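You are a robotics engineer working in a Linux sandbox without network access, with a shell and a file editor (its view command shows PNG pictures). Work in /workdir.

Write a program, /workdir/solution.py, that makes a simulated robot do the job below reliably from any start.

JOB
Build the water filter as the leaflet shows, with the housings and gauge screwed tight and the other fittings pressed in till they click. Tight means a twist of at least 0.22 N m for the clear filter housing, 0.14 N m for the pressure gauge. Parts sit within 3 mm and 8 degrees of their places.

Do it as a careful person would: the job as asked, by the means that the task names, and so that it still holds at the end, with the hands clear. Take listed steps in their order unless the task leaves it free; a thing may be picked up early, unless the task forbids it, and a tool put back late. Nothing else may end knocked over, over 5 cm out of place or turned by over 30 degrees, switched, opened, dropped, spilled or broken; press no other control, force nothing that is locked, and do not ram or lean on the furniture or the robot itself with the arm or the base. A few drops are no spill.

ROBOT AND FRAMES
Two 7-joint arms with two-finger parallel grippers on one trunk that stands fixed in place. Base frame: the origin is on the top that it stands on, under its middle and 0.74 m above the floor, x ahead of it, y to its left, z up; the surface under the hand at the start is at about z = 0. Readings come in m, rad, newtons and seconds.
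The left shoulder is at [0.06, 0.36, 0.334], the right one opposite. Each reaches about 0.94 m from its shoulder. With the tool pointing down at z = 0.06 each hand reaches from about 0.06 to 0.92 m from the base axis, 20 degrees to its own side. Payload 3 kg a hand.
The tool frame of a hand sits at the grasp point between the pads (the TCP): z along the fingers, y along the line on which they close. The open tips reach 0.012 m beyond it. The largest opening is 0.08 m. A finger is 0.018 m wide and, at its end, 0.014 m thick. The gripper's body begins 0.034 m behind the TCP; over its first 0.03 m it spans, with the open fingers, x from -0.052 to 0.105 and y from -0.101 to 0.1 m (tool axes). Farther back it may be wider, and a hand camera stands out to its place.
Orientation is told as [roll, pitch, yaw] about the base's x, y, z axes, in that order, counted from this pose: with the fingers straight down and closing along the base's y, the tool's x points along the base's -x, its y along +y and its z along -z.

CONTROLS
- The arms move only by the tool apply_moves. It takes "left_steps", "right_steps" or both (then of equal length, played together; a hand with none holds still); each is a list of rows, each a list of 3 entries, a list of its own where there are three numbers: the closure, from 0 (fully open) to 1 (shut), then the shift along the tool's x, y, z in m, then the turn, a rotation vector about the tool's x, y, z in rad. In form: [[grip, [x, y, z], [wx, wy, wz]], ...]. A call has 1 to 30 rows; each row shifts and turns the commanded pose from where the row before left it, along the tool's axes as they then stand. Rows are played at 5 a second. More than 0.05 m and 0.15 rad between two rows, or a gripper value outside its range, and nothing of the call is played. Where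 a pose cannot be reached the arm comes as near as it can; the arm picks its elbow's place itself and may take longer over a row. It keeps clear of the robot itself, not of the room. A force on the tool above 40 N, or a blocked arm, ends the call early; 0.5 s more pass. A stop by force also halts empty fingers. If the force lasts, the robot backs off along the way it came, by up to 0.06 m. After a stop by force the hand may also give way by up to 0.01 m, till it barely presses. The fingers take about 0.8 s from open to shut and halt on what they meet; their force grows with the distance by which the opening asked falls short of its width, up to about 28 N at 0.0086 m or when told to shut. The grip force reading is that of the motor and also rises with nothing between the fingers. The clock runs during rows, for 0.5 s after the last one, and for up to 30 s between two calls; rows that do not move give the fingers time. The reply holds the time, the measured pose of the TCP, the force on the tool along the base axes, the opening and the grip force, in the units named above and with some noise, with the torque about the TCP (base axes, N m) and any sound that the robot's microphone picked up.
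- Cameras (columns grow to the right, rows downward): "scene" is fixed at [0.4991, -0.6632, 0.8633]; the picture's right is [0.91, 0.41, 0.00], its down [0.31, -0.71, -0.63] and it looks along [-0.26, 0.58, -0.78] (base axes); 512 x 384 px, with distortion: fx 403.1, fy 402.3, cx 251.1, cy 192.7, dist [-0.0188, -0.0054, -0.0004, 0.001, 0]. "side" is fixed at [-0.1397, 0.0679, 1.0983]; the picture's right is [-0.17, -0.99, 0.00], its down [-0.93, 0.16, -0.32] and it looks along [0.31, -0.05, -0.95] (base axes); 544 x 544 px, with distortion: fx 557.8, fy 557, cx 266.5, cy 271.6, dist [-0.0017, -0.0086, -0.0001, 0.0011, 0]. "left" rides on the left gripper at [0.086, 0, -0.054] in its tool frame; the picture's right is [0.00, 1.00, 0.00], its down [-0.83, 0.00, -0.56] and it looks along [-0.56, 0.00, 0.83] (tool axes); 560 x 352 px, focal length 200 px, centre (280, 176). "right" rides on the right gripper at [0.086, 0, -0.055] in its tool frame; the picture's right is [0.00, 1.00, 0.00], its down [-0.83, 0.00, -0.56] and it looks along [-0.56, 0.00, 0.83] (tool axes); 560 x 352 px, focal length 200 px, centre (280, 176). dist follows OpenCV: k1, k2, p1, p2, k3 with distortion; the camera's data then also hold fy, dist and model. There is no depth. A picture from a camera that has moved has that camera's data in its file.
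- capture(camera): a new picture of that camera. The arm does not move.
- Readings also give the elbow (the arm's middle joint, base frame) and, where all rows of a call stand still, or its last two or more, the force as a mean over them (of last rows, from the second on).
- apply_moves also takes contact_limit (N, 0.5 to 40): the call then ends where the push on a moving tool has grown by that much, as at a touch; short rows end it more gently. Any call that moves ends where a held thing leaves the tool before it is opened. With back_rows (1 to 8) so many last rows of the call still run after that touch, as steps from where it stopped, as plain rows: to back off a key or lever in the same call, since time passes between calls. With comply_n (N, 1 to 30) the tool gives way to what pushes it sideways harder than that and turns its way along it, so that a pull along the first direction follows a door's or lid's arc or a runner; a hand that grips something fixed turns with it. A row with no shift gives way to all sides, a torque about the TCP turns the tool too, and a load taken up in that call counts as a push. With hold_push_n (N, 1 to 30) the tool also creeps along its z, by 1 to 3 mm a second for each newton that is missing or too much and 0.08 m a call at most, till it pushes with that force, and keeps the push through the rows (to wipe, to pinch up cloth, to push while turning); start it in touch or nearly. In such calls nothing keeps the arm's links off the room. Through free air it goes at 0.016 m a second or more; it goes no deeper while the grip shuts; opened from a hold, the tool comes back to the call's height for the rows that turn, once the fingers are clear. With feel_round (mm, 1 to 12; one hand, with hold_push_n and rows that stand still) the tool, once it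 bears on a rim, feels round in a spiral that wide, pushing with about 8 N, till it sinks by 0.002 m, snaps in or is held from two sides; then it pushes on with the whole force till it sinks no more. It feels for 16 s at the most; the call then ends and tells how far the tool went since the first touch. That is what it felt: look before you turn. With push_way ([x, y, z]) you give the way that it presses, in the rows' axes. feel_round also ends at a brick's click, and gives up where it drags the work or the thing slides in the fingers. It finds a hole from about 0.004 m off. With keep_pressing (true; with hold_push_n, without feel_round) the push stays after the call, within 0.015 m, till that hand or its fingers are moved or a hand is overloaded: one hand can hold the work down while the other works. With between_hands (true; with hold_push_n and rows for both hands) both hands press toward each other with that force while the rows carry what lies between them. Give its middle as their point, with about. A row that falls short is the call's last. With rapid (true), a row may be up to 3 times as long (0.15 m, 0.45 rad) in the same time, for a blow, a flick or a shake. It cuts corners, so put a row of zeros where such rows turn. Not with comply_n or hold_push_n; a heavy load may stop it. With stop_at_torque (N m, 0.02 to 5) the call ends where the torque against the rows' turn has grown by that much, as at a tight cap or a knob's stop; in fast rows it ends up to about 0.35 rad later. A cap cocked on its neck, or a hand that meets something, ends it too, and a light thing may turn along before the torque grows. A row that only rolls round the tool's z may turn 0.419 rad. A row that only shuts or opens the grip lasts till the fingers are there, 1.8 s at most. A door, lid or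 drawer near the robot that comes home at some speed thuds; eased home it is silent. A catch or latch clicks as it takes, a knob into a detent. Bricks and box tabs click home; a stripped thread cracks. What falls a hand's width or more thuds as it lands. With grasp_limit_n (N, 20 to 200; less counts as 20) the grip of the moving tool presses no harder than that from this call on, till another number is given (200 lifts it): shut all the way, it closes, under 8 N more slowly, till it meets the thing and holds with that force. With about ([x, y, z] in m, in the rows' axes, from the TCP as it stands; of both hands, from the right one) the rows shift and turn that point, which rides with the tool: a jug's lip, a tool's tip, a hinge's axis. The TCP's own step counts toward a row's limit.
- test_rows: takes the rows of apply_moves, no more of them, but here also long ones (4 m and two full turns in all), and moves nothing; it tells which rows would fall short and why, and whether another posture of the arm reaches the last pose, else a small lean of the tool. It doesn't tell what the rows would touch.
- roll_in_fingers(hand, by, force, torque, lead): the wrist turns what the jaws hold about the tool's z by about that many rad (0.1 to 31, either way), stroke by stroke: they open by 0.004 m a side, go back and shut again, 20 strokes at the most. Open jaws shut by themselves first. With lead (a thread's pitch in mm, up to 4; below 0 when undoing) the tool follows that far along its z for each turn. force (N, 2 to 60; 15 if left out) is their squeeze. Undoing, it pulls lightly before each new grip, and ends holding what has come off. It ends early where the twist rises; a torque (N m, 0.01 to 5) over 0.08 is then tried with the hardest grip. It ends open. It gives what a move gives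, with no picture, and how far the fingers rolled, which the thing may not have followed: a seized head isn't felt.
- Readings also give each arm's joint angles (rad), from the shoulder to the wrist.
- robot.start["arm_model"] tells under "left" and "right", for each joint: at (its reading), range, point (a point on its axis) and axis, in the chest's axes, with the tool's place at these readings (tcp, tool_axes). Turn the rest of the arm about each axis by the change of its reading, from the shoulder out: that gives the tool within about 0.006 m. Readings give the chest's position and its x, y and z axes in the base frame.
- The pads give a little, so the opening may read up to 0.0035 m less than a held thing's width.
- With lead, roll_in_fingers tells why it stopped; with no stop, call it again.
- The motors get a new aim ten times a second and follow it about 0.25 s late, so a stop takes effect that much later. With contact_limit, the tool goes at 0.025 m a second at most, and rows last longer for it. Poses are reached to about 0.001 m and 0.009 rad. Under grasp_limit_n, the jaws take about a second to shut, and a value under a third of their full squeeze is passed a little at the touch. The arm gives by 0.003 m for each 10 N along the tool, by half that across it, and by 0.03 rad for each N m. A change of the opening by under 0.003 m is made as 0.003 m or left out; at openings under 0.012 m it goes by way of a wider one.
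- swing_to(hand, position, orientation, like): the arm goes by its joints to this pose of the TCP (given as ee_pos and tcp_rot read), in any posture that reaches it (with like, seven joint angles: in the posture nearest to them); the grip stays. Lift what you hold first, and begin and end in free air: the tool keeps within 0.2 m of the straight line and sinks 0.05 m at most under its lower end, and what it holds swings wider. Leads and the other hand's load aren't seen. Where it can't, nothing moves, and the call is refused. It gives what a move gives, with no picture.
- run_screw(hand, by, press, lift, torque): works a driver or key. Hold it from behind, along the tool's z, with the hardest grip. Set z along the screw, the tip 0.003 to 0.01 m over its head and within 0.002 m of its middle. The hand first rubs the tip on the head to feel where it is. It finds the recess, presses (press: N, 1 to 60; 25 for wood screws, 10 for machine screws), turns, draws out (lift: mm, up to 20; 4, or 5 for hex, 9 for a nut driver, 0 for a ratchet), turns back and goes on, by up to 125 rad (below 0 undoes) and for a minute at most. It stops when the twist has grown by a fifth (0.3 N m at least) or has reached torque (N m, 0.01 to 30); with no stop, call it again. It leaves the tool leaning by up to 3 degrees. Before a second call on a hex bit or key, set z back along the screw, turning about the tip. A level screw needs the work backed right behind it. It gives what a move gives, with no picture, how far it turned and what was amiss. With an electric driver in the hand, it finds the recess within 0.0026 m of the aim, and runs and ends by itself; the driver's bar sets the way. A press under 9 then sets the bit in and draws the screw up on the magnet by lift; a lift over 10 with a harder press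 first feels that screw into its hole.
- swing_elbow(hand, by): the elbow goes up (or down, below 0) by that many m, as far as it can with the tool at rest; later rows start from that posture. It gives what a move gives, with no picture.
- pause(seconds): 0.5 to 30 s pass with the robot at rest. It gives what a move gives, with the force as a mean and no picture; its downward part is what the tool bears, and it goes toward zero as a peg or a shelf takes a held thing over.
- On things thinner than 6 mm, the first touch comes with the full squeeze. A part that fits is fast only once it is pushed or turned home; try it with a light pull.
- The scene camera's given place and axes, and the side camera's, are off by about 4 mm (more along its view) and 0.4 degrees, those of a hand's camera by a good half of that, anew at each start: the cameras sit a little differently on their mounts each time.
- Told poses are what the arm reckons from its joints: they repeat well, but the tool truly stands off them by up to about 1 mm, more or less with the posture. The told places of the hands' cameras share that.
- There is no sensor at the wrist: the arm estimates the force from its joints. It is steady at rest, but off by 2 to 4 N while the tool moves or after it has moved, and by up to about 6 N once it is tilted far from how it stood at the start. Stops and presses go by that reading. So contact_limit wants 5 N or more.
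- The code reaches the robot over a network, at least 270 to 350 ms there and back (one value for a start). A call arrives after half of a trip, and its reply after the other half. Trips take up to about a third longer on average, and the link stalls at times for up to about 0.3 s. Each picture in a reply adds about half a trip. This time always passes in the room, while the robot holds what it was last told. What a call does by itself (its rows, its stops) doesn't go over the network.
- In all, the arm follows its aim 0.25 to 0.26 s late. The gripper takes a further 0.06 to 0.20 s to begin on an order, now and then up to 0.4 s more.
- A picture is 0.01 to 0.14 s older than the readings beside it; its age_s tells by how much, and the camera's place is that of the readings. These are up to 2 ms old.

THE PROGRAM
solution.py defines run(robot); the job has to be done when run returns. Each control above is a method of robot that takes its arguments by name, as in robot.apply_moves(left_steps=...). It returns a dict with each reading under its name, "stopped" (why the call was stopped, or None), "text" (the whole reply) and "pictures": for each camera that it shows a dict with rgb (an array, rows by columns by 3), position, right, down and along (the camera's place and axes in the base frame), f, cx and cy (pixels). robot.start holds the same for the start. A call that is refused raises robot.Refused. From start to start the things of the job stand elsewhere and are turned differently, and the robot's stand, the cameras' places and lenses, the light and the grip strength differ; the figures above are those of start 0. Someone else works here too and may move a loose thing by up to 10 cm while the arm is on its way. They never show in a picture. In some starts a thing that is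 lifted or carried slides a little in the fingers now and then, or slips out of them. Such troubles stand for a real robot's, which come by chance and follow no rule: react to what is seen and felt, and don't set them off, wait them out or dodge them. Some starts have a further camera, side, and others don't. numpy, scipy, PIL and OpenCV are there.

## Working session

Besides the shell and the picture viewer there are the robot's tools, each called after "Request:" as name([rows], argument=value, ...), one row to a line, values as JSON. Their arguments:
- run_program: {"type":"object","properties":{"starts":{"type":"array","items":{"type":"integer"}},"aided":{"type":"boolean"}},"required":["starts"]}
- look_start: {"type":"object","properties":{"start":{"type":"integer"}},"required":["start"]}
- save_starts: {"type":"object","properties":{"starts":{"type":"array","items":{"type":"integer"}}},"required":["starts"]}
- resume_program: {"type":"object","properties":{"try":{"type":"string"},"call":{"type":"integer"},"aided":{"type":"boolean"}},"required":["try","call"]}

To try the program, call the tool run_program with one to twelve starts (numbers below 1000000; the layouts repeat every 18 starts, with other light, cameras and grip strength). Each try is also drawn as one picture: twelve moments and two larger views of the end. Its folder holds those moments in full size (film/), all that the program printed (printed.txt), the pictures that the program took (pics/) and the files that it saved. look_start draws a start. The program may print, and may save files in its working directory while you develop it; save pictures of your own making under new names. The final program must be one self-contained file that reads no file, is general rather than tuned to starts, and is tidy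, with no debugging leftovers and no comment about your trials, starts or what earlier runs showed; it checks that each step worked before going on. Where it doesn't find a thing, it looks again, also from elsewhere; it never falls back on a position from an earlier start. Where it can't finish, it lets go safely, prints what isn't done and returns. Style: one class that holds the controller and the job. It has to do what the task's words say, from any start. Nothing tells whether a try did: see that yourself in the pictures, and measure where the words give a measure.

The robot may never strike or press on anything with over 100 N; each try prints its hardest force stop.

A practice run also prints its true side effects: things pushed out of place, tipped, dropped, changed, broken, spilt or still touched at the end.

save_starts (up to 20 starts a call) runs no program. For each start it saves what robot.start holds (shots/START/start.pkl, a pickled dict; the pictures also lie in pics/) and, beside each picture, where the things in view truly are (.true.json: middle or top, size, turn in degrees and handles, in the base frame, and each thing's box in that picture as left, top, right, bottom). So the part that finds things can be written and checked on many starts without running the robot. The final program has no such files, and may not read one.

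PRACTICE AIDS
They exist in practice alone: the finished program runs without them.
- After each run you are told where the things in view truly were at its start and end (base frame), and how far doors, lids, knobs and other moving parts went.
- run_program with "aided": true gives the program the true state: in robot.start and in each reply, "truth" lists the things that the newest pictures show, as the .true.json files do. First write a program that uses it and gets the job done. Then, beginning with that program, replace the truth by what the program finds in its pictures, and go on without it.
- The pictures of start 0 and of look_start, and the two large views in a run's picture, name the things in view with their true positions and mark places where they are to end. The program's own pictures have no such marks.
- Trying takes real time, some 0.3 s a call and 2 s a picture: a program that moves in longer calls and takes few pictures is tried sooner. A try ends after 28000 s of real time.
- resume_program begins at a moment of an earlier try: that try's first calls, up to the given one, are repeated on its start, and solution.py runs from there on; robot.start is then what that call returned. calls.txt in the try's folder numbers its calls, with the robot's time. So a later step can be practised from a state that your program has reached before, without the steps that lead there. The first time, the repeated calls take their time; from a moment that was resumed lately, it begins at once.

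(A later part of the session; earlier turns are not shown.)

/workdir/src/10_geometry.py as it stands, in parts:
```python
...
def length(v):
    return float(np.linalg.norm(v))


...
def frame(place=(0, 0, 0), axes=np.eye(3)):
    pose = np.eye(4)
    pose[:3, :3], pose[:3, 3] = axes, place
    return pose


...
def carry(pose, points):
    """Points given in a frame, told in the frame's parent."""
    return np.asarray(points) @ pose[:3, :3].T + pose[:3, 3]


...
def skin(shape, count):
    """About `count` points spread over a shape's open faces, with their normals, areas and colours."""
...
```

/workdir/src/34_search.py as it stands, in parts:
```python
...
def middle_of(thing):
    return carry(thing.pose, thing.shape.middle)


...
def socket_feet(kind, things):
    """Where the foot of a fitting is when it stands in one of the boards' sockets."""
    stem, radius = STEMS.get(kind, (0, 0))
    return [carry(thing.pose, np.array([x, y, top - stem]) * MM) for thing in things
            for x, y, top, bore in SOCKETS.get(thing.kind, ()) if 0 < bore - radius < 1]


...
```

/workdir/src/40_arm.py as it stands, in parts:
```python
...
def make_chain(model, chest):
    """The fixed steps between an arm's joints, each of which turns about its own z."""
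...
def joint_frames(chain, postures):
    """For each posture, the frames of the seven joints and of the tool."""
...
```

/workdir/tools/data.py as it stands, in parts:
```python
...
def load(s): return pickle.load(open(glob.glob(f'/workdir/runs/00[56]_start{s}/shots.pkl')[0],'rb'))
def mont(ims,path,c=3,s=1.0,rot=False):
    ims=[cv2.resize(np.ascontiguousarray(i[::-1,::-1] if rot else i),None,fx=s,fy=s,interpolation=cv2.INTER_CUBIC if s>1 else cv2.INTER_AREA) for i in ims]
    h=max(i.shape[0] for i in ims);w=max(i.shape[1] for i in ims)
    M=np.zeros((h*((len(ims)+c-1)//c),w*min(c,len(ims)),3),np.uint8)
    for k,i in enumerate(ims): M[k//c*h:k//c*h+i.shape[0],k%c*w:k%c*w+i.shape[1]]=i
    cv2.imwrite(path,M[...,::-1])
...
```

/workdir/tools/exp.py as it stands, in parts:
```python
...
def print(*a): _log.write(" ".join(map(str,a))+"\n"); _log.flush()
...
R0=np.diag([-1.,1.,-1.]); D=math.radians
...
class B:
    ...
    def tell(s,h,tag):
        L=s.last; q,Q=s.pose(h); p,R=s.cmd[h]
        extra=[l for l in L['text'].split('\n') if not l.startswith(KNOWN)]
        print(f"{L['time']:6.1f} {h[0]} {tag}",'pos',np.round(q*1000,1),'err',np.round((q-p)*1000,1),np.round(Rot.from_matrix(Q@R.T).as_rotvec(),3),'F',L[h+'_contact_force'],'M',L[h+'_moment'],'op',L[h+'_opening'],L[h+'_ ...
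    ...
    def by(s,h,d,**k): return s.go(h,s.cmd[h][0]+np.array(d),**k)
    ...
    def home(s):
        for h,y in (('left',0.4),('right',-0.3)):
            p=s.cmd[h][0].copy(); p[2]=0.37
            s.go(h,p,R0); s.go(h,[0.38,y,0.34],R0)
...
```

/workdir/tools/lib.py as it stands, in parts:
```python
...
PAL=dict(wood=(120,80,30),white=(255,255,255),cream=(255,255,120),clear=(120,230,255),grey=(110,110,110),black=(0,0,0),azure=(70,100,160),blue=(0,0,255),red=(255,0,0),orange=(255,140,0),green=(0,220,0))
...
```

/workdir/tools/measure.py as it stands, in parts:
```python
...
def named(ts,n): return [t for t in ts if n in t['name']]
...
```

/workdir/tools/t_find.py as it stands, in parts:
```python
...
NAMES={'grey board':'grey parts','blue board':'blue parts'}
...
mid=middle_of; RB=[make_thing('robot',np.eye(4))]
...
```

```bash
cd /workdir && cat src/34_search.py
```

```text
# --------------------------------------------------------- finding things

def grain_map(view):
    """How strongly, and along which doubled angle, edges run near each pixel."""
    xx, yy, xy = (cv2.transform(a * b, np.ones((1, 3))) for a, b in
                  ((view.slope_x, view.slope_x), (view.slope_y, view.slope_y), (view.slope_x, view.slope_y)))
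    scale = view.free / (1.3 * cv2.GaussianBlur(xx + yy, (0, 0), 2.5) + 2 * view.faint ** 2)
    return cv2.GaussianBlur(cv2.merge([(yy - xx) * scale, -2 * xy * scale]), (0, 0), 1.2)


@functools.lru_cache(None)
def probes(kind):
    """A few points of a thing's faces, edges and axes, enough to rate many poses quickly."""
    shape = SHAPES[kind]
    faces = skin(shape, 400)
    colours, picks, weights = np.array(faces.colours), [], []
    for colour in sorted(set(faces.colours) - {None}):
        own = np.flatnonzero(colours == colour)
        share = len(own) / len(colours)
        chosen = own[np.unique(np.linspace(0, len(own) - 1, 8 + int(90 * share)).astype(int))]
        picks += list(chosen)
        weights += [(share + 0.18) / len(chosen)] * len(chosen)
    main = "white" if kind == "gauge" else max(set(colours[picks]), key=list(colours).count)
    stride = 1 + (len(shape.points) + 2 * len(shape.side_rod)) // 110
    rims, side_rod = shape.points[::stride], shape.side_rod[::stride]
    ways = np.array([way for way in itertools.product((-1, 0, 1), repeat=3) if any(way)])
    open_to = np.array([cast(shape, shape.middle + way, rims - shape.middle - way, 0.15 * MM).min(1) > 1 for way in ways])
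    return Record(points=faces.points[picks], normals=faces.normals[picks], weights=np.array(weights) / sum(weights),
                  colours=colours[picks], main_colour=main, hull=np.vstack([faces.points[::4], rims]), rims=rims,
                  rim_ways=shape.tangents[::stride], ways=ways / np.linalg.norm(ways, axis=1)[:, None], open_to=open_to,
                  spine=shape.start[side_rod] + shape.axis[side_rod] * shape.side_height[::stride, None], side_rod=side_rod)


def rate_poses(kind, poses, views):
    """How well the colours and edges of the views agree with the thing at each pose; about 1 at best."""
    shape, probe = SHAPES[kind], probes(kind)
    total, weight = np.zeros(len(poses)), np.full(len(poses), 1e-6)
    tangents = np.float32(np.vstack([probe.rim_ways] + [shape.axis[probe.side_rod]] * 2).T)
    for view in views:
        height, width = view.tones.shape
        seen = inverse(camera_pose(view))[:3] @ poses
        eyes = np.float32(-np.einsum("nij,ni->nj", seen[:, :, :3], seen[:, :, 3]))
        turns, shifts = np.split(np.float32(lens_of(view) @ seen), [3], axis=2)

        def places(points):
            x, y, z = (turns @ np.float32(points) + shifts).transpose(1, 0, 2)
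            x, y = x / np.maximum(z, 1e-3), y / np.maximum(z, 1e-3)
            return x, y, np.int32(y.clip(0, height - 1) + 0.5) * width + np.int32(x.clip(0, width - 1) + 0.5)

        tones = view.tones.ravel()[places(probe.points.T)[2]]
        facing = np.maximum(eyes @ probe.normals.T - np.sum(probe.points * probe.normals, 1), 0) * probe.weights
        match = np.empty(tones.shape, np.float32)
        for colour in set(probe.colours):
            match[:, probe.colours == colour] = TONE_TABLE[colour][tones[:, probe.colours == colour]]
        shown = facing * (tones != UNSEEN) / (facing.sum(1, keepdims=True) + 1e-9)

        across = np.cross(shape.axis, eyes[:, None] - shape.start)
        across = (across * (shape.radius / (np.linalg.norm(across, axis=2) + 1e-9))[..., None])[:, probe.side_rod]
        edges = np.concatenate([np.broadcast_to(probe.rims, (len(poses),) + probe.rims.shape),
                                probe.spine + across, probe.spine - across], 1)
        x, y, index = places(edges.transpose(0, 2, 1))
        dx, dy, dz = (turns @ tangents).transpose(1, 0, 2)
        dx, dy = dx - x * dz, dy - y * dz
        run = np.hypot(dx, dy) + 1e-9
        grain = view.grain.reshape(-1, 2)[index]
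        along = (grain[..., 0] * (dx * dx - dy * dy) + grain[..., 1] * 2 * dx * dy) / run ** 2
        run[:, :len(probe.rims)] *= probe.open_to[np.argmax((eyes - shape.middle) @ probe.ways.T, 1)]

        nearness = 1 / np.linalg.norm(eyes - shape.middle, axis=1).clip(0.15) ** 2
        total += nearness * (0.5 * np.sum(shown * match, 1) + np.sum(run * along, 1) / run.sum(1))
        weight += nearness * (0.1 + 0.9 * shown.sum(1))
    return total / weight


def patches(kind, views, low, high, others):
    """Yields clusters of points at which the views agree on the thing's main colour, the likeliest first."""
    reach, colour = SHAPES[kind].reach, probes(kind).main_colour
    step, heights = max(0.003, reach / 15), np.linspace(0.005, 1.6 * min(reach, 0.06), 8)
    columns, rows = np.int32((np.subtract(high, low)[:2]) / step) + 1
    spots = np.stack(np.meshgrid(low[0] + step * np.arange(columns), low[1] + step * np.arange(rows), heights), -1)
    bulky = ("housing", "leaflet", *COLLARS) + ("base",) * (colour in PLAIN)
    hulls = [carry(thing.pose, probes(thing.kind).hull) for thing in others if thing.kind in bulky]
    tally = np.zeros((rows, columns, len(heights), 2), np.float32)
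    for view in views:
        bare = view.free.copy()
        for corners in hulls:
            corners = corners[local(camera_pose(view), corners)[:, 2] > 0.03]
            if len(corners):
                cv2.fillConvexPoly(bare, cv2.convexHull(np.int32(project(view, corners))), 0)
        camera = lens_of(view) @ inverse(camera_pose(view))[:3]
        image = cv2.merge([TONE_TABLE[colour][view.tones] * bare, bare])
        for k, height in enumerate(heights):
            plane = camera @ np.array([[step, 0, low[0]], [0, step, low[1]], [0, 0, height], [0, 0, 1]])
            tally[:, :, k] += cv2.warpPerspective(image, plane, (columns, rows), flags=cv2.WARP_INVERSE_MAP | cv2.INTER_LINEAR)
    votes = (tally[..., 0] / (tally[..., 1] + 0.5)) ** 2
    likely = votes > 0.05
    votes[likely] *= room_round([t for t in others if "board" not in t.kind], spots[likely]) > 0.004
    wider = cv2.getStructuringElement(cv2.MORPH_ELLIPSE, (2 * int(1.1 * reach / step) + 1,) * 2)
    peaks = cv2.morphologyEx(cv2.GaussianBlur(votes, (0, 0), 0.25 * reach / step), cv2.MORPH_TOPHAT, wider).max(2)
    while peaks.max() > 0.005:
        away = np.linalg.norm(spots[..., 0, :2] - spots[np.unravel_index(peaks.argmax(), peaks.shape)][0, :2], axis=2)
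        peaks[away < reach] = 0
        yield spots[away < 0.8 * reach].reshape(-1, 3), votes[away < 0.8 * reach].ravel().astype(float) ** 2 + 1e-9


def scatter(kind, spots, votes, count, dice):
    """Random poses of a thing at rest that pass through the spots."""
    probe = probes(kind)
    yaw, spin = dice.uniform(-math.pi, math.pi, (2, count))
    draw = dice.random(count) * (kind not in FURNITURE)
    tilt = np.where(draw < 0.25, 0, np.where(draw < 0.65, math.pi / 2, np.arccos(dice.uniform(-1, 1, count))))
    spin = np.where(draw < 0.65, np.sign(spin) * tilt, spin)
    yaw = yaw / 5 - math.pi / 2 if kind in FURNITURE and kind != "base" else yaw
    poses = np.tile(np.eye(4), (count, 1, 1))
    poses[:, :3, :3] = Rotation.from_euler("ZYZ", np.column_stack([yaw, tilt, spin])).as_matrix()
    anchors = dice.choice(probe.points[probe.colours == probe.main_colour], (12, count)).mean(0)
    through = dice.choice(spots, (12, count), p=votes / votes.sum()).mean(0)
    poses[:, :3, 3] = through - np.einsum("nij,nj->ni", poses[:, :3, :3], anchors)
    poses[:, 2, 3] = 0 if kind in FURNITURE else poses[:, 2, 3] + dice.uniform(0, 0.016, count) - foot_of(kind, poses)
    return poses


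def foot_of(kind, poses):
    return (poses[..., 2, :3] @ probes(kind).hull.T).min(-1) + poses[..., 2, 3]


def landmarks(kind, poses):
    """Points of a thing that tell its poses apart, whatever its turn about a round axis."""
    shape = SHAPES[kind]
    ways = [Z, -Z] + [X] * (kind not in ROUND)
    return (poses[:, :3, :3] @ (shape.middle + 0.7 * shape.reach * np.array(ways)).T + poses[:, :3, 3:]).reshape(len(poses), -1)


def climb(kind, poses, rate, dice, keep=15, rounds=11):
    """Improves the best of the poses by ever smaller random steps. Gives a few unlike ones, the best first."""
    shape, flat = SHAPES[kind], kind in FURNITURE
    scores = rate(poses)
    for stage in np.linspace(0, 1, rounds):
        marks, open_scores, best = landmarks(kind, poses), scores.copy(), []
        while len(best) < keep * 0.2 ** stage and np.isfinite(open_scores.max()):
            best.append(open_scores.argmax())
            open_scores[np.linalg.norm(marks - marks[best[-1]], axis=1) < 0.6 * shape.reach] = -np.inf
        poses, scores = poses[best], scores[best]
        if stage == 1:
            return poses
        young = np.repeat(poses, 14 * keep // max(len(poses), keep // 3), 0)
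        steps = 0.25 * 0.25 ** stage * dice.standard_t(3, (len(young), 6)) * (dice.random((len(young), 6)) < 0.6)
        steps *= (0.08, 0.08, 0, 0, 0, 0.5) if flat else np.append(shape.half.clip(0.012, 0.04), (1.3, 1.3, 1.3))
        change = np.tile(np.eye(4), (len(young), 1, 1))
        change[:, :3, :3] = Rotation.from_rotvec(steps[:, 3:]).as_matrix()
        pivots = dice.choice(probes(kind).points, (2, len(young))).mean(0)
        change[:, :3, 3] = steps[:, :3] + pivots - np.einsum("nij,nj->ni", change[:, :3, :3], pivots)
        young = young @ change
        poses, scores = np.concatenate([poses, young]), np.concatenate([scores, rate(young)])


def leeway(shift, spin, axes=np.eye(3)):
    """How far a pose may be off: metres along and radians about the given axes."""
    return np.kron(np.eye(2), axes) * np.concatenate([np.ones(3) * shift, np.ones(3) * spin])


def refine(sightings, spreads=(2.5, 2, 1.5, 1, 1), mounts=()):
    """Moves things, and camera mounts, within their leeway till their outlines lie on the pictures' edges.

    A sighting is a view and a thing with shape, pose, leeway and screens. Each thing is also given
    `fit`, the share of its outline that lies on an edge, and `shown`, the length of that outline.
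    """
    things = list({id(thing): thing for _, thing in sightings}.values())
    columns = {id(item): 6 * k + np.arange(6) for k, item in enumerate(things + list(mounts))}
    moved = np.zeros(6 * len(columns))
    for spread in spreads:
        stiffness, pull = np.eye(len(moved)), -moved
        for thing in things:
            thing.fit, thing.shown = 0.0, 1e-9
        for view, thing in sightings:
            points, pixels, normals = trace(view, thing.shape, thing.pose, thing.screens)
            if len(points) < 4:
                continue
            offsets, clear = find_edges(view, pixels, normals, spread)
            rates, camera = pixel_rates(view, points, normals), camera_pose(view)
            slopes = np.hstack([rates, np.cross(points - carry(thing.pose, thing.shape.middle), rates)]) @ thing.leeway
            index = columns[id(thing)]
            if id(view.mount) in columns:
                turning = np.cross(points - camera[:3, 3], rates)
                slopes = np.hstack([slopes, -np.hstack([rates, turning]) @ leeway(*MOUNT_DOUBT, camera[:3, :3])])
                index = np.concatenate([index, columns[id(view.mount)]])
            weights = clear / (1 + (offsets / (0.6 * spread)) ** 2) ** 2 / (0.5 + spread) ** 2 * min(1, 150 / len(points))
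            stiffness[np.ix_(index, index)] += slopes.T @ (slopes * weights[:, None])
            pull[index] += slopes.T @ (weights * offsets)
            zoom = np.linalg.norm(rates, axis=1) * MM
            thing.fit += np.sum(zoom * clear / (1 + (offsets / (0.8 + 0.3 * zoom)) ** 4))
            thing.shown += zoom.sum()
        step = np.linalg.solve(stiffness, pull)
        moved += step
        for thing in things:
            change = thing.leeway @ step[columns[id(thing)]]
            thing.pose = shifted(turned(thing.pose, turn(change[3:]), carry(thing.pose, thing.shape.middle)), change[:3])
            thing.fit /= thing.shown
        for mount in mounts:
            change = leeway(*MOUNT_DOUBT) @ step[columns[id(mount)]]
            mount.error = mount.error @ frame(change[:3], turn(change[3:]))


def make_thing(kind, pose, play=None, screens=()):
    return Record(kind=kind, shape=SHAPES[kind], pose=pose, leeway=play, screens=list(screens), fit=0.0, shown=0.0)


def middle_of(thing):
    return carry(thing.pose, thing.shape.middle)


def room_round(things, points, enough=0.03):
    """Distances from points to the nearest of the things, as far as they are under `enough`."""
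    room = np.full(len(points), enough)
    for thing in things:
        own = local(thing.pose, points)
        near = np.flatnonzero(np.all(np.abs(own - thing.shape.middle) < thing.shape.half + enough, 1))
        if len(near):
            room[near] = np.minimum(room[near], clearance(thing.shape, own[near]))
    return room


def best_views(views, place, count=5):
    ranked = sorted(views, key=lambda view: length(camera_pose(view)[:3, 3] - place) + (not in_sight(view, place[None])[0]))
    return ranked[:count]


def socket_feet(kind, things):
    """Where the foot of a fitting is when it stands in one of the boards' sockets."""
    stem, radius = STEMS.get(kind, (0, 0))
    return [carry(thing.pose, np.array([x, y, top - stem]) * MM) for thing in things
            for x, y, top, bore in SOCKETS.get(thing.kind, ()) if 0 < bore - radius < 1]


def resting(kind, others):
    """A rating of how natural poses are for a thing at rest, and the leeway that it has there."""
    feet = np.reshape(socket_feet(kind, others), (-1, 1, 3))

    def natural(poses):
        foot = foot_of(kind, poses)
        afloat = np.clip(foot - 0.018, 0, 0.005) + np.maximum(-0.002 - foot, 0)
        averted = (poses[:, 0, 1] < 0.7) * (kind in FURNITURE[1:])
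        socketed = np.exp(-np.sum((poses[:, :3, 3] - feet) ** 2, 2) / 0.003 ** 2).sum(0) * (poses[:, 2, 2] > 0.98)
        return 0.03 * (poses[:, 2, 2] > 0.99) + 0.3 * socketed - 20 * afloat - averted

    return natural, leeway((0.01, 0.01, 0), 0.05 * Z) if kind in FURNITURE else leeway(0.004, 0.15)


def settle(kind, poses, views, others, dice, prior=None):
    """The thing at the best pose to be reached from the guesses, with a `score` of about 1 if it is there."""
    def rate(poses):
        return rate_poses(kind, poses, views) + natural(poses)

    natural, play = prior or resting(kind, others)
    views = best_views(views, carry(poses.mean(0), SHAPES[kind].middle), 10 if kind == "leaflet" else 5)
    found = [make_thing(kind, pose, play, others) for pose in climb(kind, poses, rate, dice)]
    for thing in found:
        refine([(view, thing) for view in views])
        overlap = np.mean(room_round(others, carry(thing.pose, probes(kind).hull)) < -0.003)
        halo = middle_of(thing) + 1.2 * thing.shape.reach * np.array([level(k * math.pi / 8) for k in range(16)])
        alike = np.mean([TONE_TABLE[probes(kind).main_colour][tones_at(view, halo)] for view in views])
        evidence = rate(thing.pose[None])[0] + thing.fit - 0.4 * alike
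        thing.score = evidence / CLEAR_SCORE.get(kind, 1.75) - min(0.3, 2 * overlap)
    return max(found, key=lambda thing: thing.score)


def search(kind, views, low, high, others, dice, hints=(), tries=6):
    """Looks for a thing within an area, first at the hinted poses. Gives the best match, or None."""
    found = [settle(kind, np.array(hints), views, others, dice)] if len(hints) else []
    for spots, votes in itertools.islice(patches(kind, views, low, high, others), tries):
        if any(thing.score > 0.9 for thing in found):
            break
        found.append(settle(kind, scatter(kind, spots, votes, 600, dice), views, others, dice))
    best = max(found, key=lambda thing: thing.score, default=None)
    if best:
        again = scatter(kind, middle_of(best)[None], np.ones(1), 900 if best.score < 1 else 200, dice)
        flips = [best.pose @ turned(np.eye(4), turn(math.pi * axis), best.shape.middle + slide * MM * Z)
                 for axis in ([Z] if kind in FURNITURE else [X, Y, Z, unit(X + Z), unit(X - Z)]) for slide in (-9, -4, 0, 4)]
        best = settle(kind, np.concatenate([again, flips, [best.pose]]), views, others, dice)
    return best


CLEAR_SCORE = {"base": 1.5, "leaflet": 1.6, "grey board": 1.3, "blue board": 1.45, "spout": 1.45, "elbow": 1.5}
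PLAIN = ("white", "steel", "black")
FURNITURE = ("base", "leaflet", "grey board", "blue board")
MOUNT_DOUBT = (0.003, 0.003)
ROUND = ("ring", "housing", "stopper", "knob", "gauge") + tuple(COLLARS)


def pad_sighting(view):
    """The open fingers in their own camera's picture: they show how that camera sits on its mount."""
    pads = Record(shape=PAD_LINES, pose=view.tool, leeway=leeway(1e-4, 0), screens=[])
    return Record(**{**vars(view), "free": np.ones_like(view.free)}), pads


def table_edge(views, origin, outward, span):
    """How far from the origin the wooden top ends in one direction, judged over a strip to the left of that line."""
    steps = np.arange(0, 0.6, 0.004)
    spots = origin + steps[:, None, None] * outward + np.linspace(0, span, 40)[:, None] * np.cross(Z, outward)
    tones = np.array([tones_at(view, spots) for view in views])
    wooden = (TONE_TABLE["wood"] + TONE_TABLE["orange"])[tones] - 0.3 * (tones != UNSEEN)
    return steps[np.argmax(np.cumsum(wooden.sum((0, 2))))]
```

```bash
cd /workdir && cat tools/lib.py tools/data.py tools/t_find.py tools/t_cal.py tools/exp.py tools/show.py tools/par.sh
```

```text
import glob as _g
for _f in sorted(_g.glob('/workdir/src/[1-5]*.py')): exec(compile(open(_f).read(),_f,'exec'))
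from data import *
def tool_of(read,h): return frame(read[h+'_ee_pos'],Rotation.from_euler('xyz',read[h+'_tcp_rot']).as_matrix()@DOWN)
def new_mount(): return Record(error=np.eye(4),doubt=8,white=np.ones(3))
def views_of(shots,mounts=None):
    mounts=mounts or {h:new_mount() for h in ('left','right')}
    out=[]
    for s in shots:
        v=make_view(s['pic'],mounts[s['h']],tool_of(s['read'],s['h']),s['read'][s['h']+'_opening']); v.raw=s['pic']['rgb']; v.h=s['h']; v.truth=s.get('truth'); out.append(v)
    return out
def draw(view,items,scale=3,box=None,gain=None,col=(255,255,0)):
    P=[trace(view,sh,po)[1] for sh,po in items]
    if box is None:
        A=np.vstack(P)
        if not len(A): return np.zeros((8,8,3),np.uint8)
        box=[max(0,int(A[:,0].min()-8)),max(0,int(A[:,1].min()-8)),int(A[:,0].max()+9),int(A[:,1].max()+9)]
    im=view.raw[box[1]:box[3],box[0]:box[2]].astype(np.float32)
    if scale>50: scale=scale/max(im.shape[:2])
    im=np.clip(im*(gain or 240/np.percentile(im,99.5)),0,255).astype(np.uint8)
    im=cv2.resize(im,None,fx=scale,fy=scale,interpolation=cv2.INTER_CUBIC)
    for p in np.vstack(P) if P else []:
        cv2.circle(im,tuple(np.round(((p-box[:2]+0.5)*scale-0.5)*16).astype(int).tolist()),10,col,-1,cv2.LINE_AA,4)
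    return im
def cal_views(s):
    c=pickle.load(open('/workdir/view/cal.pkl','rb'))[s]
    m={h:new_mount() for h in ('left','right')}
    for h in m: m[h].error=c[h]; m[h].doubt=3
    return views_of(load(s)['shots'],m),c['base']
PAL=dict(wood=(120,80,30),white=(255,255,255),cream=(255,255,120),clear=(120,230,255),grey=(110,110,110),black=(0,0,0),azure=(70,100,160),blue=(0,0,255),red=(255,0,0),orange=(255,140,0),green=(0,220,0))
def labels(v):
    T=dict(TONE_TABLE); T['black']=T['black']-0.7*T['grey']
    rest=1-sum(T[n] for n in PAL)
    L=sum(T[n][:,None]*np.array(c) for n,c in PAL.items())+rest[:,None]*np.array((200,0,200))
    return L.clip(0,255).astype(np.uint8)[v.tones]
DECKPTS=np.array([(x,y,34) for x in (-125,-43,43,125) for y in (-15,10,55)])*MM
def col_views(s):
    W,B=cal_views(s)
    for V in (W[:6],W[6:]):
        for v in V: v.tones=tone_map(v); v.grain=grain_map(v)
    return W,B
def crop(v,c,r,size=260,items=()):
    p=project(v,np.array(c)); d=local(camera_pose(v),c)[2]; k=r*200/d
    M=np.array([[2*k/size,0,p[0]-k],[0,2*k/size,p[1]-k]])
    im=cv2.warpAffine(v.raw,M,(size,size),flags=cv2.INTER_CUBIC|cv2.WARP_INVERSE_MAP).astype(float)
    im=np.clip(im*240/(1+np.percentile(im,99.5)),0,255).astype(np.uint8)
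    for sh,po in items:
        for q in trace(v,sh,po)[1]: cv2.circle(im,tuple(np.round((q-p+k)*size/2/k*16).astype(int).tolist()),12,(255,0,255),-1,cv2.LINE_AA,4)
    return im
BASE=SHAPES['base']
import pickle,glob,numpy as np,cv2
def load(s): return pickle.load(open(glob.glob(f'/workdir/runs/00[56]_start{s}/shots.pkl')[0],'rb'))
def mont(ims,path,c=3,s=1.0,rot=False):
    ims=[cv2.resize(np.ascontiguousarray(i[::-1,::-1] if rot else i),None,fx=s,fy=s,interpolation=cv2.INTER_CUBIC if s>1 else cv2.INTER_AREA) for i in ims]
    h=max(i.shape[0] for i in ims);w=max(i.shape[1] for i in ims)
    M=np.zeros((h*((len(ims)+c-1)//c),w*min(c,len(ims)),3),np.uint8)
    for k,i in enumerate(ims): M[k//c*h:k//c*h+i.shape[0],k%c*w:k%c*w+i.shape[1]]=i
    cv2.imwrite(path,M[...,::-1])
def truth(s):
    d=load(s); th={}
    for sh in d['shots']:
        for t in sh['truth']: th[(t['name'],tuple(np.round(t['centre'],2)))]=t
    return list(th.values())
import sys,time
from measure import *
NAMES={'grey board':'grey parts','blue board':'blue parts'}
ORDER=['base','grey board','blue board','leaflet']+['housing']*3+['ring']*3+['green','black','cream','stopper','knob','gauge','elbow','spout']
mid=middle_of; RB=[make_thing('robot',np.eye(4))]
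def survey(W,dice,T=None):
    known=[]
    for kind in ORDER:
        t0=time.time(); hints=[]
        if kind=='spout': hints=[known[2].pose@frame((.045,.092,.011),turn(Z*a)@turn(Y*.06)) for a in np.arange(0,6.28,.1)]
        if kind=='leaflet': hints=[frame((dice.uniform(.45,.75),dice.uniform(-.2,.3),0),turn(Z*dice.normal(-1.57,.1))) for _ in range(600)]
        lo,hi=(0.12,-0.6),(0.66,0.62)
        if len(known)>3:
            c=known[1 if kind in ('housing','ring','stopper','elbow') else 2].pose[:3,3]; lo,hi=c-0.2,c+0.2
        t=search(kind,W,lo,hi,known+RB,dice,hints)
        if not t or t.score<0.8: t=max([x for x in (t,search(kind,W,(0.12,-0.6),(0.66,0.62),known+RB,dice,hints,12)) if x],key=lambda t:t.score)
        known.append(t); t.took=time.time()-t0
    return known
if __name__=='__main__':
  for s in eval(sys.argv[1]):
    W,B=col_views(s); T=truth(s); dice=np.random.default_rng(int(sys.argv[2]) if len(sys.argv)>2 else 1); t0=time.time()
    K=survey(W,dice); line=''
    for t in K:
        b=min(named(T,NAMES.get(t.kind,t.kind)),key=lambda b:length(b['centre']-mid(t)))
        e=length(b['centre']-mid(t))*1000,angle_between(t.pose[:3,2],Z)/DEG-b['tilt'],wrap(azimuth_of(t.pose[:3,0])-b['yaw']*DEG)/DEG*(t.shape.reach>.12)
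        if t.kind in('ring','cream','black','green'): e=e[0],min(abs(e[1]),abs(180-e[1]-2*b['tilt'])),0
        if e[0]>4 or 8<abs(e[1]) or abs(e[2])>3: 
            line+=f' BAD:{t.kind}[{t.score:.2f} d%.0f t%.0f y%.0f]'%e
            mont([crop(v,b['centre'],t.shape.reach*1.3,220,[(t.shape,t.pose)]) for v in best_views(W,np.array(b['centre']),4)],f'/tmp/bad_{s}_{t.kind[:4]}.png',4)
        elif t.score<0.9: line+=f' {t.kind} {t.score:.2f}'
    print(s,f'{time.time()-t0:.0f}s',line,flush=True)
    pickle.dump([(k.kind,k.pose) for k in K],open(f'/workdir/view/found{s}.pkl','wb'))
import sys
from measure import *
for s in eval(sys.argv[1]):
    W=views_of(load(s)['shots']); C=pickle.load(open('/workdir/view/cal.pkl','rb'))[s]; dice=np.random.default_rng(0); M=[W[0].mount,W[6].mount]
    def err(): return ' '.join(str(np.round(((m.error-C[h])@[0,0,.12,1])[:3]*1000,1)) for m,h in zip(M,('left','right')))
    for v in W: v.tones=tone_map(v); v.grain=grain_map(v)
    b=search('base',W,(0.1,-.3),(.6,.3),[],dice); sc=b.score
    S=[(v,b) for v in W]
    refine(S,(6,5,4,3,2,2,1.5,1),M); e1=err()
    P=[pad_sighting(v) for v in W]
    refine(P[::2]+S,(3,2,1.5,1,1,.7),M); f=[round(np.mean([p.fit for v,p in Q]),2).item() for Q in (P[:6:2],P[6::2])]
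    print(s,'%.2f %.2f'%(sc,b.fit),e1,f,'|',err(),np.round((b.pose-C['base'])[:2,3]*1000,1))
import numpy as np, math, pickle, os, time
from scipy.spatial.transform import Rotation as Rot
_log=open("log.txt","w")
def print(*a): _log.write(" ".join(map(str,a))+"\n"); _log.flush()
np.set_printoptions(suppress=True,linewidth=200)
R0=np.diag([-1.,1.,-1.]); D=math.radians
def rv(v): return Rot.from_rotvec(v).as_matrix()
def Rz(a): return rv([0,0,D(a)])
def Ry(a): return rv([0,D(a),0])
def Rx(a): return rv([D(a),0,0])
def cam(yaw,elev): return Rz(yaw)@Ry(elev-55.8)@R0
KNOWN=('time','left_','right_','chest','left joints allow','right joints allow')
class B:
    def __init__(s,robot):
        s.r=robot; s.last=robot.start; s.cmd={}; s.shots=[]; s.g={h:max(0,1-s.last[h+'_opening']/0.08) for h in ('left','right')}; s.t0=time.time()
        for h in ('left','right'): s.cmd[h]=s.pose(h)
    def pose(s,h):
        return np.array(s.last[h+'_ee_pos']), Rot.from_euler('xyz',s.last[h+'_tcp_rot']).as_matrix()@R0
    def rows(s,h,p,R,step=0.04,turn=0.14):
        p0,Ra=s.cmd[h]; p=np.array(p,float)
        w=Rot.from_matrix(Ra.T@R).as_rotvec()
        n=max(1,math.ceil(np.linalg.norm(p-p0)/step-1e-6),math.ceil(np.linalg.norm(w)/turn))
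        return [[s.g[h],((Ra@rv(w*i/n)).T@(p-p0)/n).tolist(),(w/n).tolist()] for i in range(n)]
    def tell(s,h,tag):
        L=s.last; q,Q=s.pose(h); p,R=s.cmd[h]
        extra=[l for l in L['text'].split('\n') if not l.startswith(KNOWN)]
        print(f"{L['time']:6.1f} {h[0]} {tag}",'pos',np.round(q*1000,1),'err',np.round((q-p)*1000,1),np.round(Rot.from_matrix(Q@R.T).as_rotvec(),3),'F',L[h+'_contact_force'],'M',L[h+'_moment'],'op',L[h+'_opening'],L[h+'_grip_force'],*extra)
    def go(s,h,p,R=None,step=0.049,turn=0.148,tag='',still=0,**k):
        R=s.cmd[h][1] if R is None else R
        rows=s.rows(h,p,R,step,turn)+[[s.g[h],[0,0,0],[0,0,0]]]*still
        for i in range(0,len(rows),30):
            s.last=s.r.apply_moves(**{h+'_steps':rows[i:i+30]},**k)
            if s.last['stopped']: break
        s.cmd[h]=(np.array(p,float),R); s.tell(h,tag)
        if s.last['stopped'] or 'out of reach' in s.last['text'] or 'hold_push_n' in k or 'comply_n' in k: s.cmd[h]=s.pose(h)
        return s.last
    def by(s,h,d,**k): return s.go(h,s.cmd[h][0]+np.array(d),**k)
    def grip(s,h,w,**k):
        s.g[h]=1-w/0.08; return s.by(h,[0,0,0],tag=f'grip{w}',**k)
    def call(s,name,h,**k):
        s.last=getattr(s.r,name)(hand=h,**k); s.tell(h,name+str(k)); s.cmd[h]=s.pose(h); s.g[h]=max(0,1-s.last[h+'_opening']/0.08) if name=='roll_in_fingers' else s.g[h]; return s.last
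    def campose(s,h,c,R): return np.array(c)-R@np.array([0.086,0,-0.054])
    def aim(s,h,target,dist,R):
        s.go(h,s.campose(h,np.array(target)-R@np.array([-0.5626,0,0.8268])*dist,R),R)
    def shot(s,h,tag='',show=()):
        r=s.r.capture(camera=h)
        s.shots.append(dict(tag=tag,h=h,pic=r['pictures'][h],truth=r.get('truth'),read={k:v for k,v in s.last.items() if k not in('pictures','truth')}))
        print('  shot',len(s.shots)-1,h,tag,[(t['name'].split()[-1],t['centre'],t['yaw'],t['tilt']) for t in r.get('truth') or [] if any(n in t['name'] for n in show)])
        pickle.dump(s.shots,open('shots.pkl','wb'))
        return r.get('truth')
    def home(s):
        for h,y in (('left',0.4),('right',-0.3)):
            p=s.cmd[h][0].copy(); p[2]=0.37
            s.go(h,p,R0); s.go(h,[0.38,y,0.34],R0)
BASE7=np.array([[-0.02551,0.99967,0,0.36123],[-0.99967,-0.02551,0,-0.08186],[0,0,1,0]])
def on(x,y,z,T=BASE7): return T@np.array([x/1000,y/1000,z/1000,1])
import sys,argparse
from data import *
a=argparse.ArgumentParser(); a.add_argument('run'); a.add_argument('ks',nargs='*',type=int); a.add_argument('-c',type=int,default=3); a.add_argument('-s',type=float,default=1); a.add_argument('-b',default=None); a.add_argument('-r',action='store_true')
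a=a.parse_args()
d=pickle.load(open(glob.glob(f'/workdir/runs/{a.run}*/shots.pkl')[0],'rb'))
def g(im):
    if a.b: b=list(map(int,a.b.split(','))); im=im[b[1]:b[3],b[0]:b[2]]
    im=im.astype(float); return (255*np.clip(im/np.percentile(im,99.5),0,1)**0.8).astype(np.uint8)
mont([g(d[k]['pic']['rgb']) for k in a.ks or range(len(d))],'/workdir/view/a.png',a.c,a.s,a.r)
#!/bin/bash
cd /workdir/tools; export OMP_NUM_THREADS=1; f=$1; shift
(python $f "range(0,9)" "$@" > /tmp/o1 2>&1 &  python $f "range(9,18)" "$@" > /tmp/o2 2>&1; wait); cat /tmp/o1 /tmp/o2
```

View /workdir/start0/pics/000_scene.png

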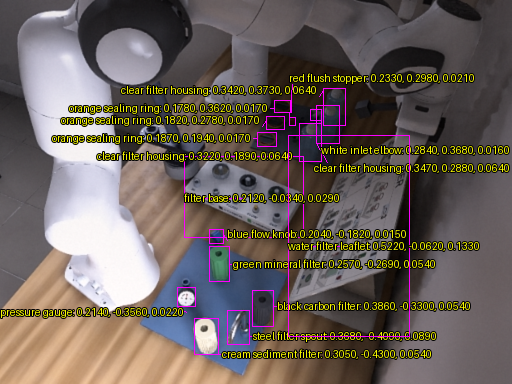

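```bash
cd /workdir/tools && export OMP_NUM_THREADS=1 && cat > top.py <<'EOF'
import sys
from lib import *
COL={**PAL,None:(200,200,200),'steel':(160,160,190)}
def topview(things,k=420,extra=()):
    im=np.full((int(.85*k),int(1.2*k),3),(90,60,30),np.uint8)
    P=[];C=[]
    for kind,pose in things:
        sk=SK.setdefault(kind,None) or skin(SHAPES[kind],int(300+60000*SHAPES[kind].reach**1.2)); SK[kind]=sk
        P.append(carry(pose,sk.points)); C+=[COL[c] for c in sk.colours]
    for p,c in extra: P.append(p); C+=[c]*len(p)
    P=np.vstack(P); C=np.array(C); o=np.argsort(P[:,2]); P=P[o]; C=C[o]
    r=((.8-P[:,0])*k).astype(int); c=((.6-P[:,1])*k).astype(int); ok=(r>=0)&(r<im.shape[0]-1)&(c>=0)&(c<im.shape[1]-1)
    for a in (0,1):
        for b in (0,1): im[r[ok]+a,c[ok]+b]=C[ok]
    return im
SK={}
if __name__=='__main__':
    ims=[]
    for s in eval(sys.argv[1]):
        im=topview(pickle.load(open(f'/workdir/view/found{s}.pkl','rb'))+[('robot',np.eye(4))]); cv2.putText(im,str(s),(5,25),0,.9,(255,255,0),2); ims.append(im)
    mont(ims,'/workdir/view/a.png',4)
EOF
python top.py "range(18)"
```

```text
(no output)
```

View /workdir/view/a.png

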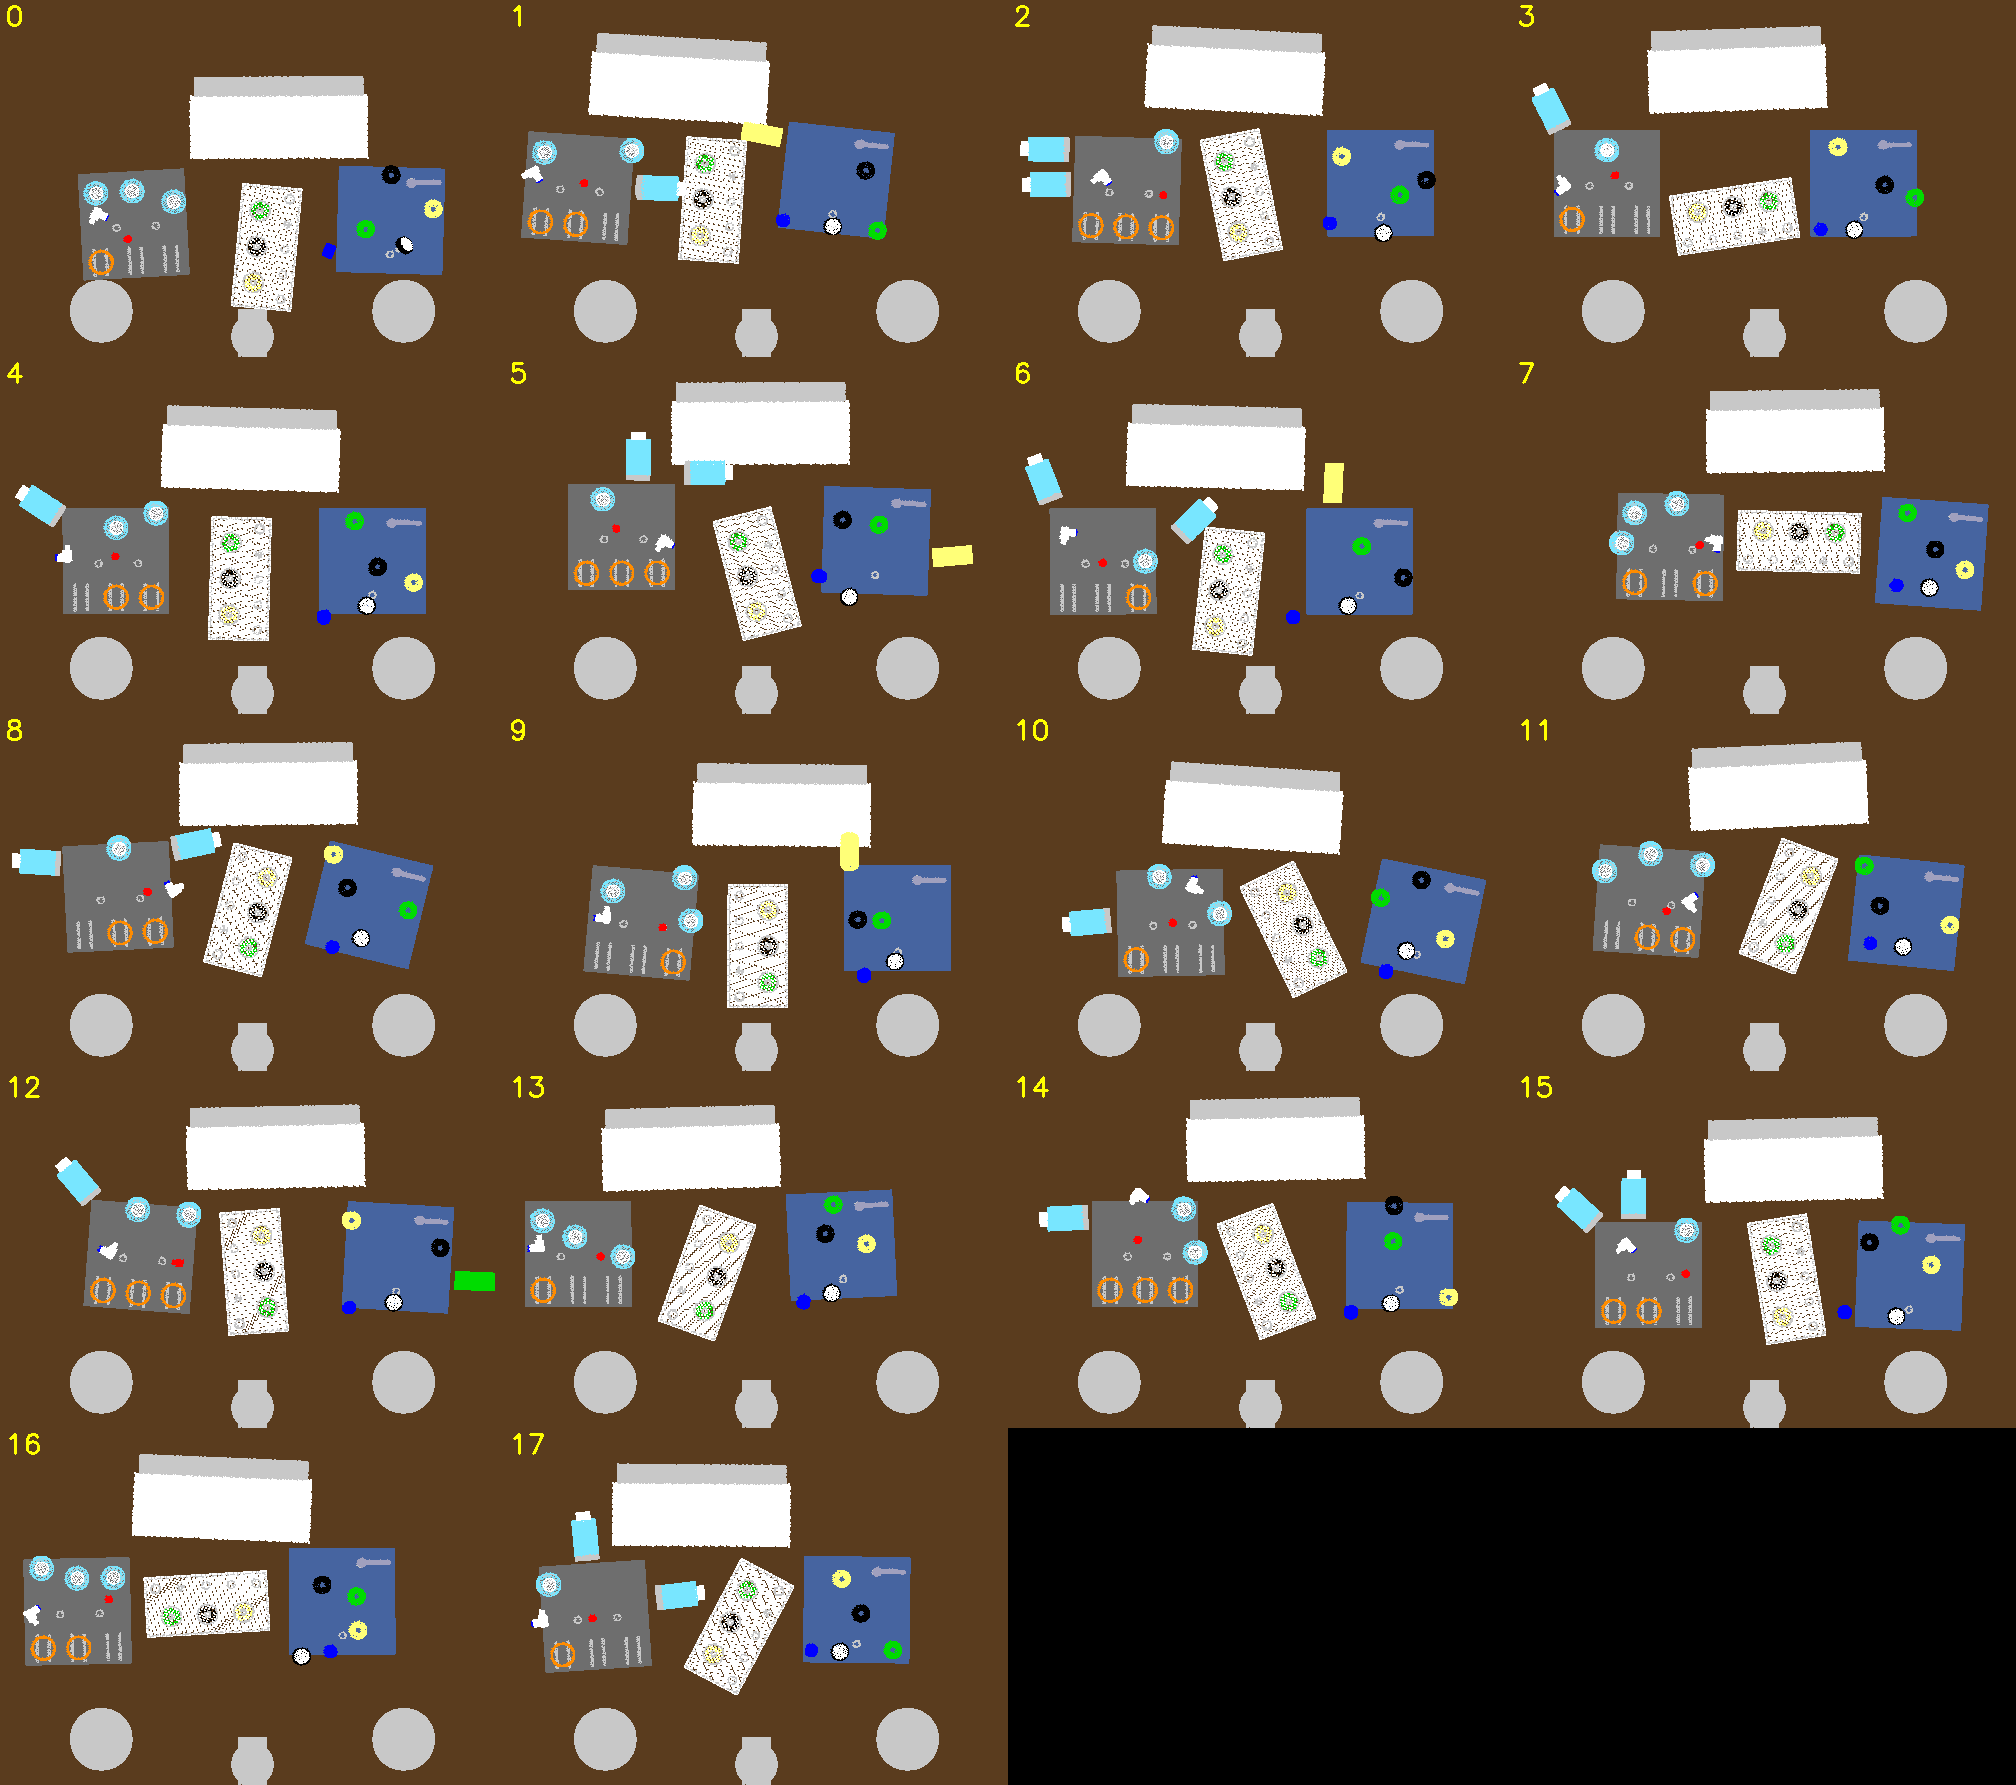

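```bash
cd /workdir && python - <<'EOF'
import re
p='src/34_search.py'; s=open(p).read()
s=s.replace('''    feet = np.reshape(socket_feet(kind, others), (-1, 1, 3))
''','''    feet = np.reshape(socket_feet(kind, others), (-1, 1, 3))
    twins = np.reshape([middle_of(thing) for thing in others if thing.kind == kind], (-1, 1, 3))
''')
s=s.replace('''        return 0.03 * (poses[:, 2, 2] > 0.99) + 0.3 * socketed - 20 * afloat - averted
''','''        middles = poses[:, :3, :3] @ SHAPES[kind].middle + poses[:, :3, 3]
        taken = np.sum(np.linalg.norm(middles - twins, axis=2) < 0.02, 0)
        return 0.03 * (poses[:, 2, 2] > 0.99) + 0.3 * socketed - 20 * afloat - averted - taken
''')
s=s.replace('''spots[likely]) > 0.004
''','''spots[likely]) > 0.004
    for twin in (thing for thing in others if thing.kind == kind):
        votes *= np.linalg.norm(spots[..., :2] - middle_of(twin)[:2], axis=3) > 0.04
''')
open(p,'w').write(s)
p='tools/t_find.py'; s=open(p).read()
s=s.replace('''    for t in K:
        b=min(named(T,NAMES.get(t.kind,t.kind)),key=lambda b:length(b['centre']-mid(t)))
''','''    used=[]
    for t in K:
        b=min([b for b in named(T,NAMES.get(t.kind,t.kind)) if not any(u['name']==b['name'] and length(np.subtract(u['centre'],b['centre']))<.02 for u in used)],key=lambda b:length(b['centre']-mid(t))); used.append(b)
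''')
open(p,'w').write(s)
EOF
tools/par.sh t_find.py
```

```text
0 8s 
1 8s 
2 7s 
3 8s  BAD:housing[0.85 d4 t-2 y-0]
4 7s 
5 10s  housing 0.80
6 7s 
7 9s 
8 9s 
9 8s  grey board 0.90
10 8s 
11 7s 
12 8s  stopper 0.87
13 8s  grey board 0.83
14 8s  elbow 0.88
15 8s  elbow 0.90
16 8s 
17 7s 
```

```bash
cd /workdir
cat > /tmp/e.py <<'EOF'

def run(robot):
    b=B(robot); st=robot.start; chest=frame(st['chest position'],np.transpose(st['chest axes']))
    ch={h:make_chain(st['arm_model'][h],chest) for h in ('left','right')}
    b.home()
    def swing(h,q):
        T=joint_frames(ch[h],q)[0,7]; t=b.last['time']; t0=time.time()
        try:
            b.last=robot.swing_to(hand=h,position=T[:3,3].tolist(),orientation=Rot.from_matrix(T[:3,:3]@R0).as_euler('xyz').tolist(),like=list(map(float,q)))
        except robot.Refused as e:
            print('REFUSED',q,np.round(T[:3,3],3),e); return
        b.cmd[h]=(T[:3,3],T[:3,:3]); b.tell(h,'swing')
        print('   took',round(b.last['time']-t,1),'real',round(time.time()-t0,1),'q',q,'got-q',np.round(np.array(b.last[h+'_joint angles'])-q,3))
    q=np.array([0,-0.25,0.0,2.29,0,1.1,0.0])
    swing('left',np.array([0,-0.6,0,2.2,0,1.1,0.]))
    for d in ([0]*7,[.5,0,-.5,0,0,0,0],[-.5,0,.5,0,0,0,0],[0]*7,[0,0,0,0,0,0,-3.2],[0,0,0,0,0,0,1.9],[.7,0,0,0,0,0,0],[.7,0,0,0,1.2,-.5,0],[.3,0,0,0,-1.2,-.5,-2],[0,-.3,0,0,0,-1,0],[0,0,0,-.4,0,1.2,0],[-.8,0,0,0,0,0,0],[.7,0,0,0,0,0,0],[0,-.7,0,0,0,0,0],[0,-.7,0,0,0,0,0.05],[0]*7):
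        swing('right',q+d)
    b.by('right',[0,0,-0.05]); b.by('right',[0,0,0.05])
EOF
cat src/10_geometry.py src/40_arm.py tools/exp.py /tmp/e.py > solution.py
```

```text
(no output)
```

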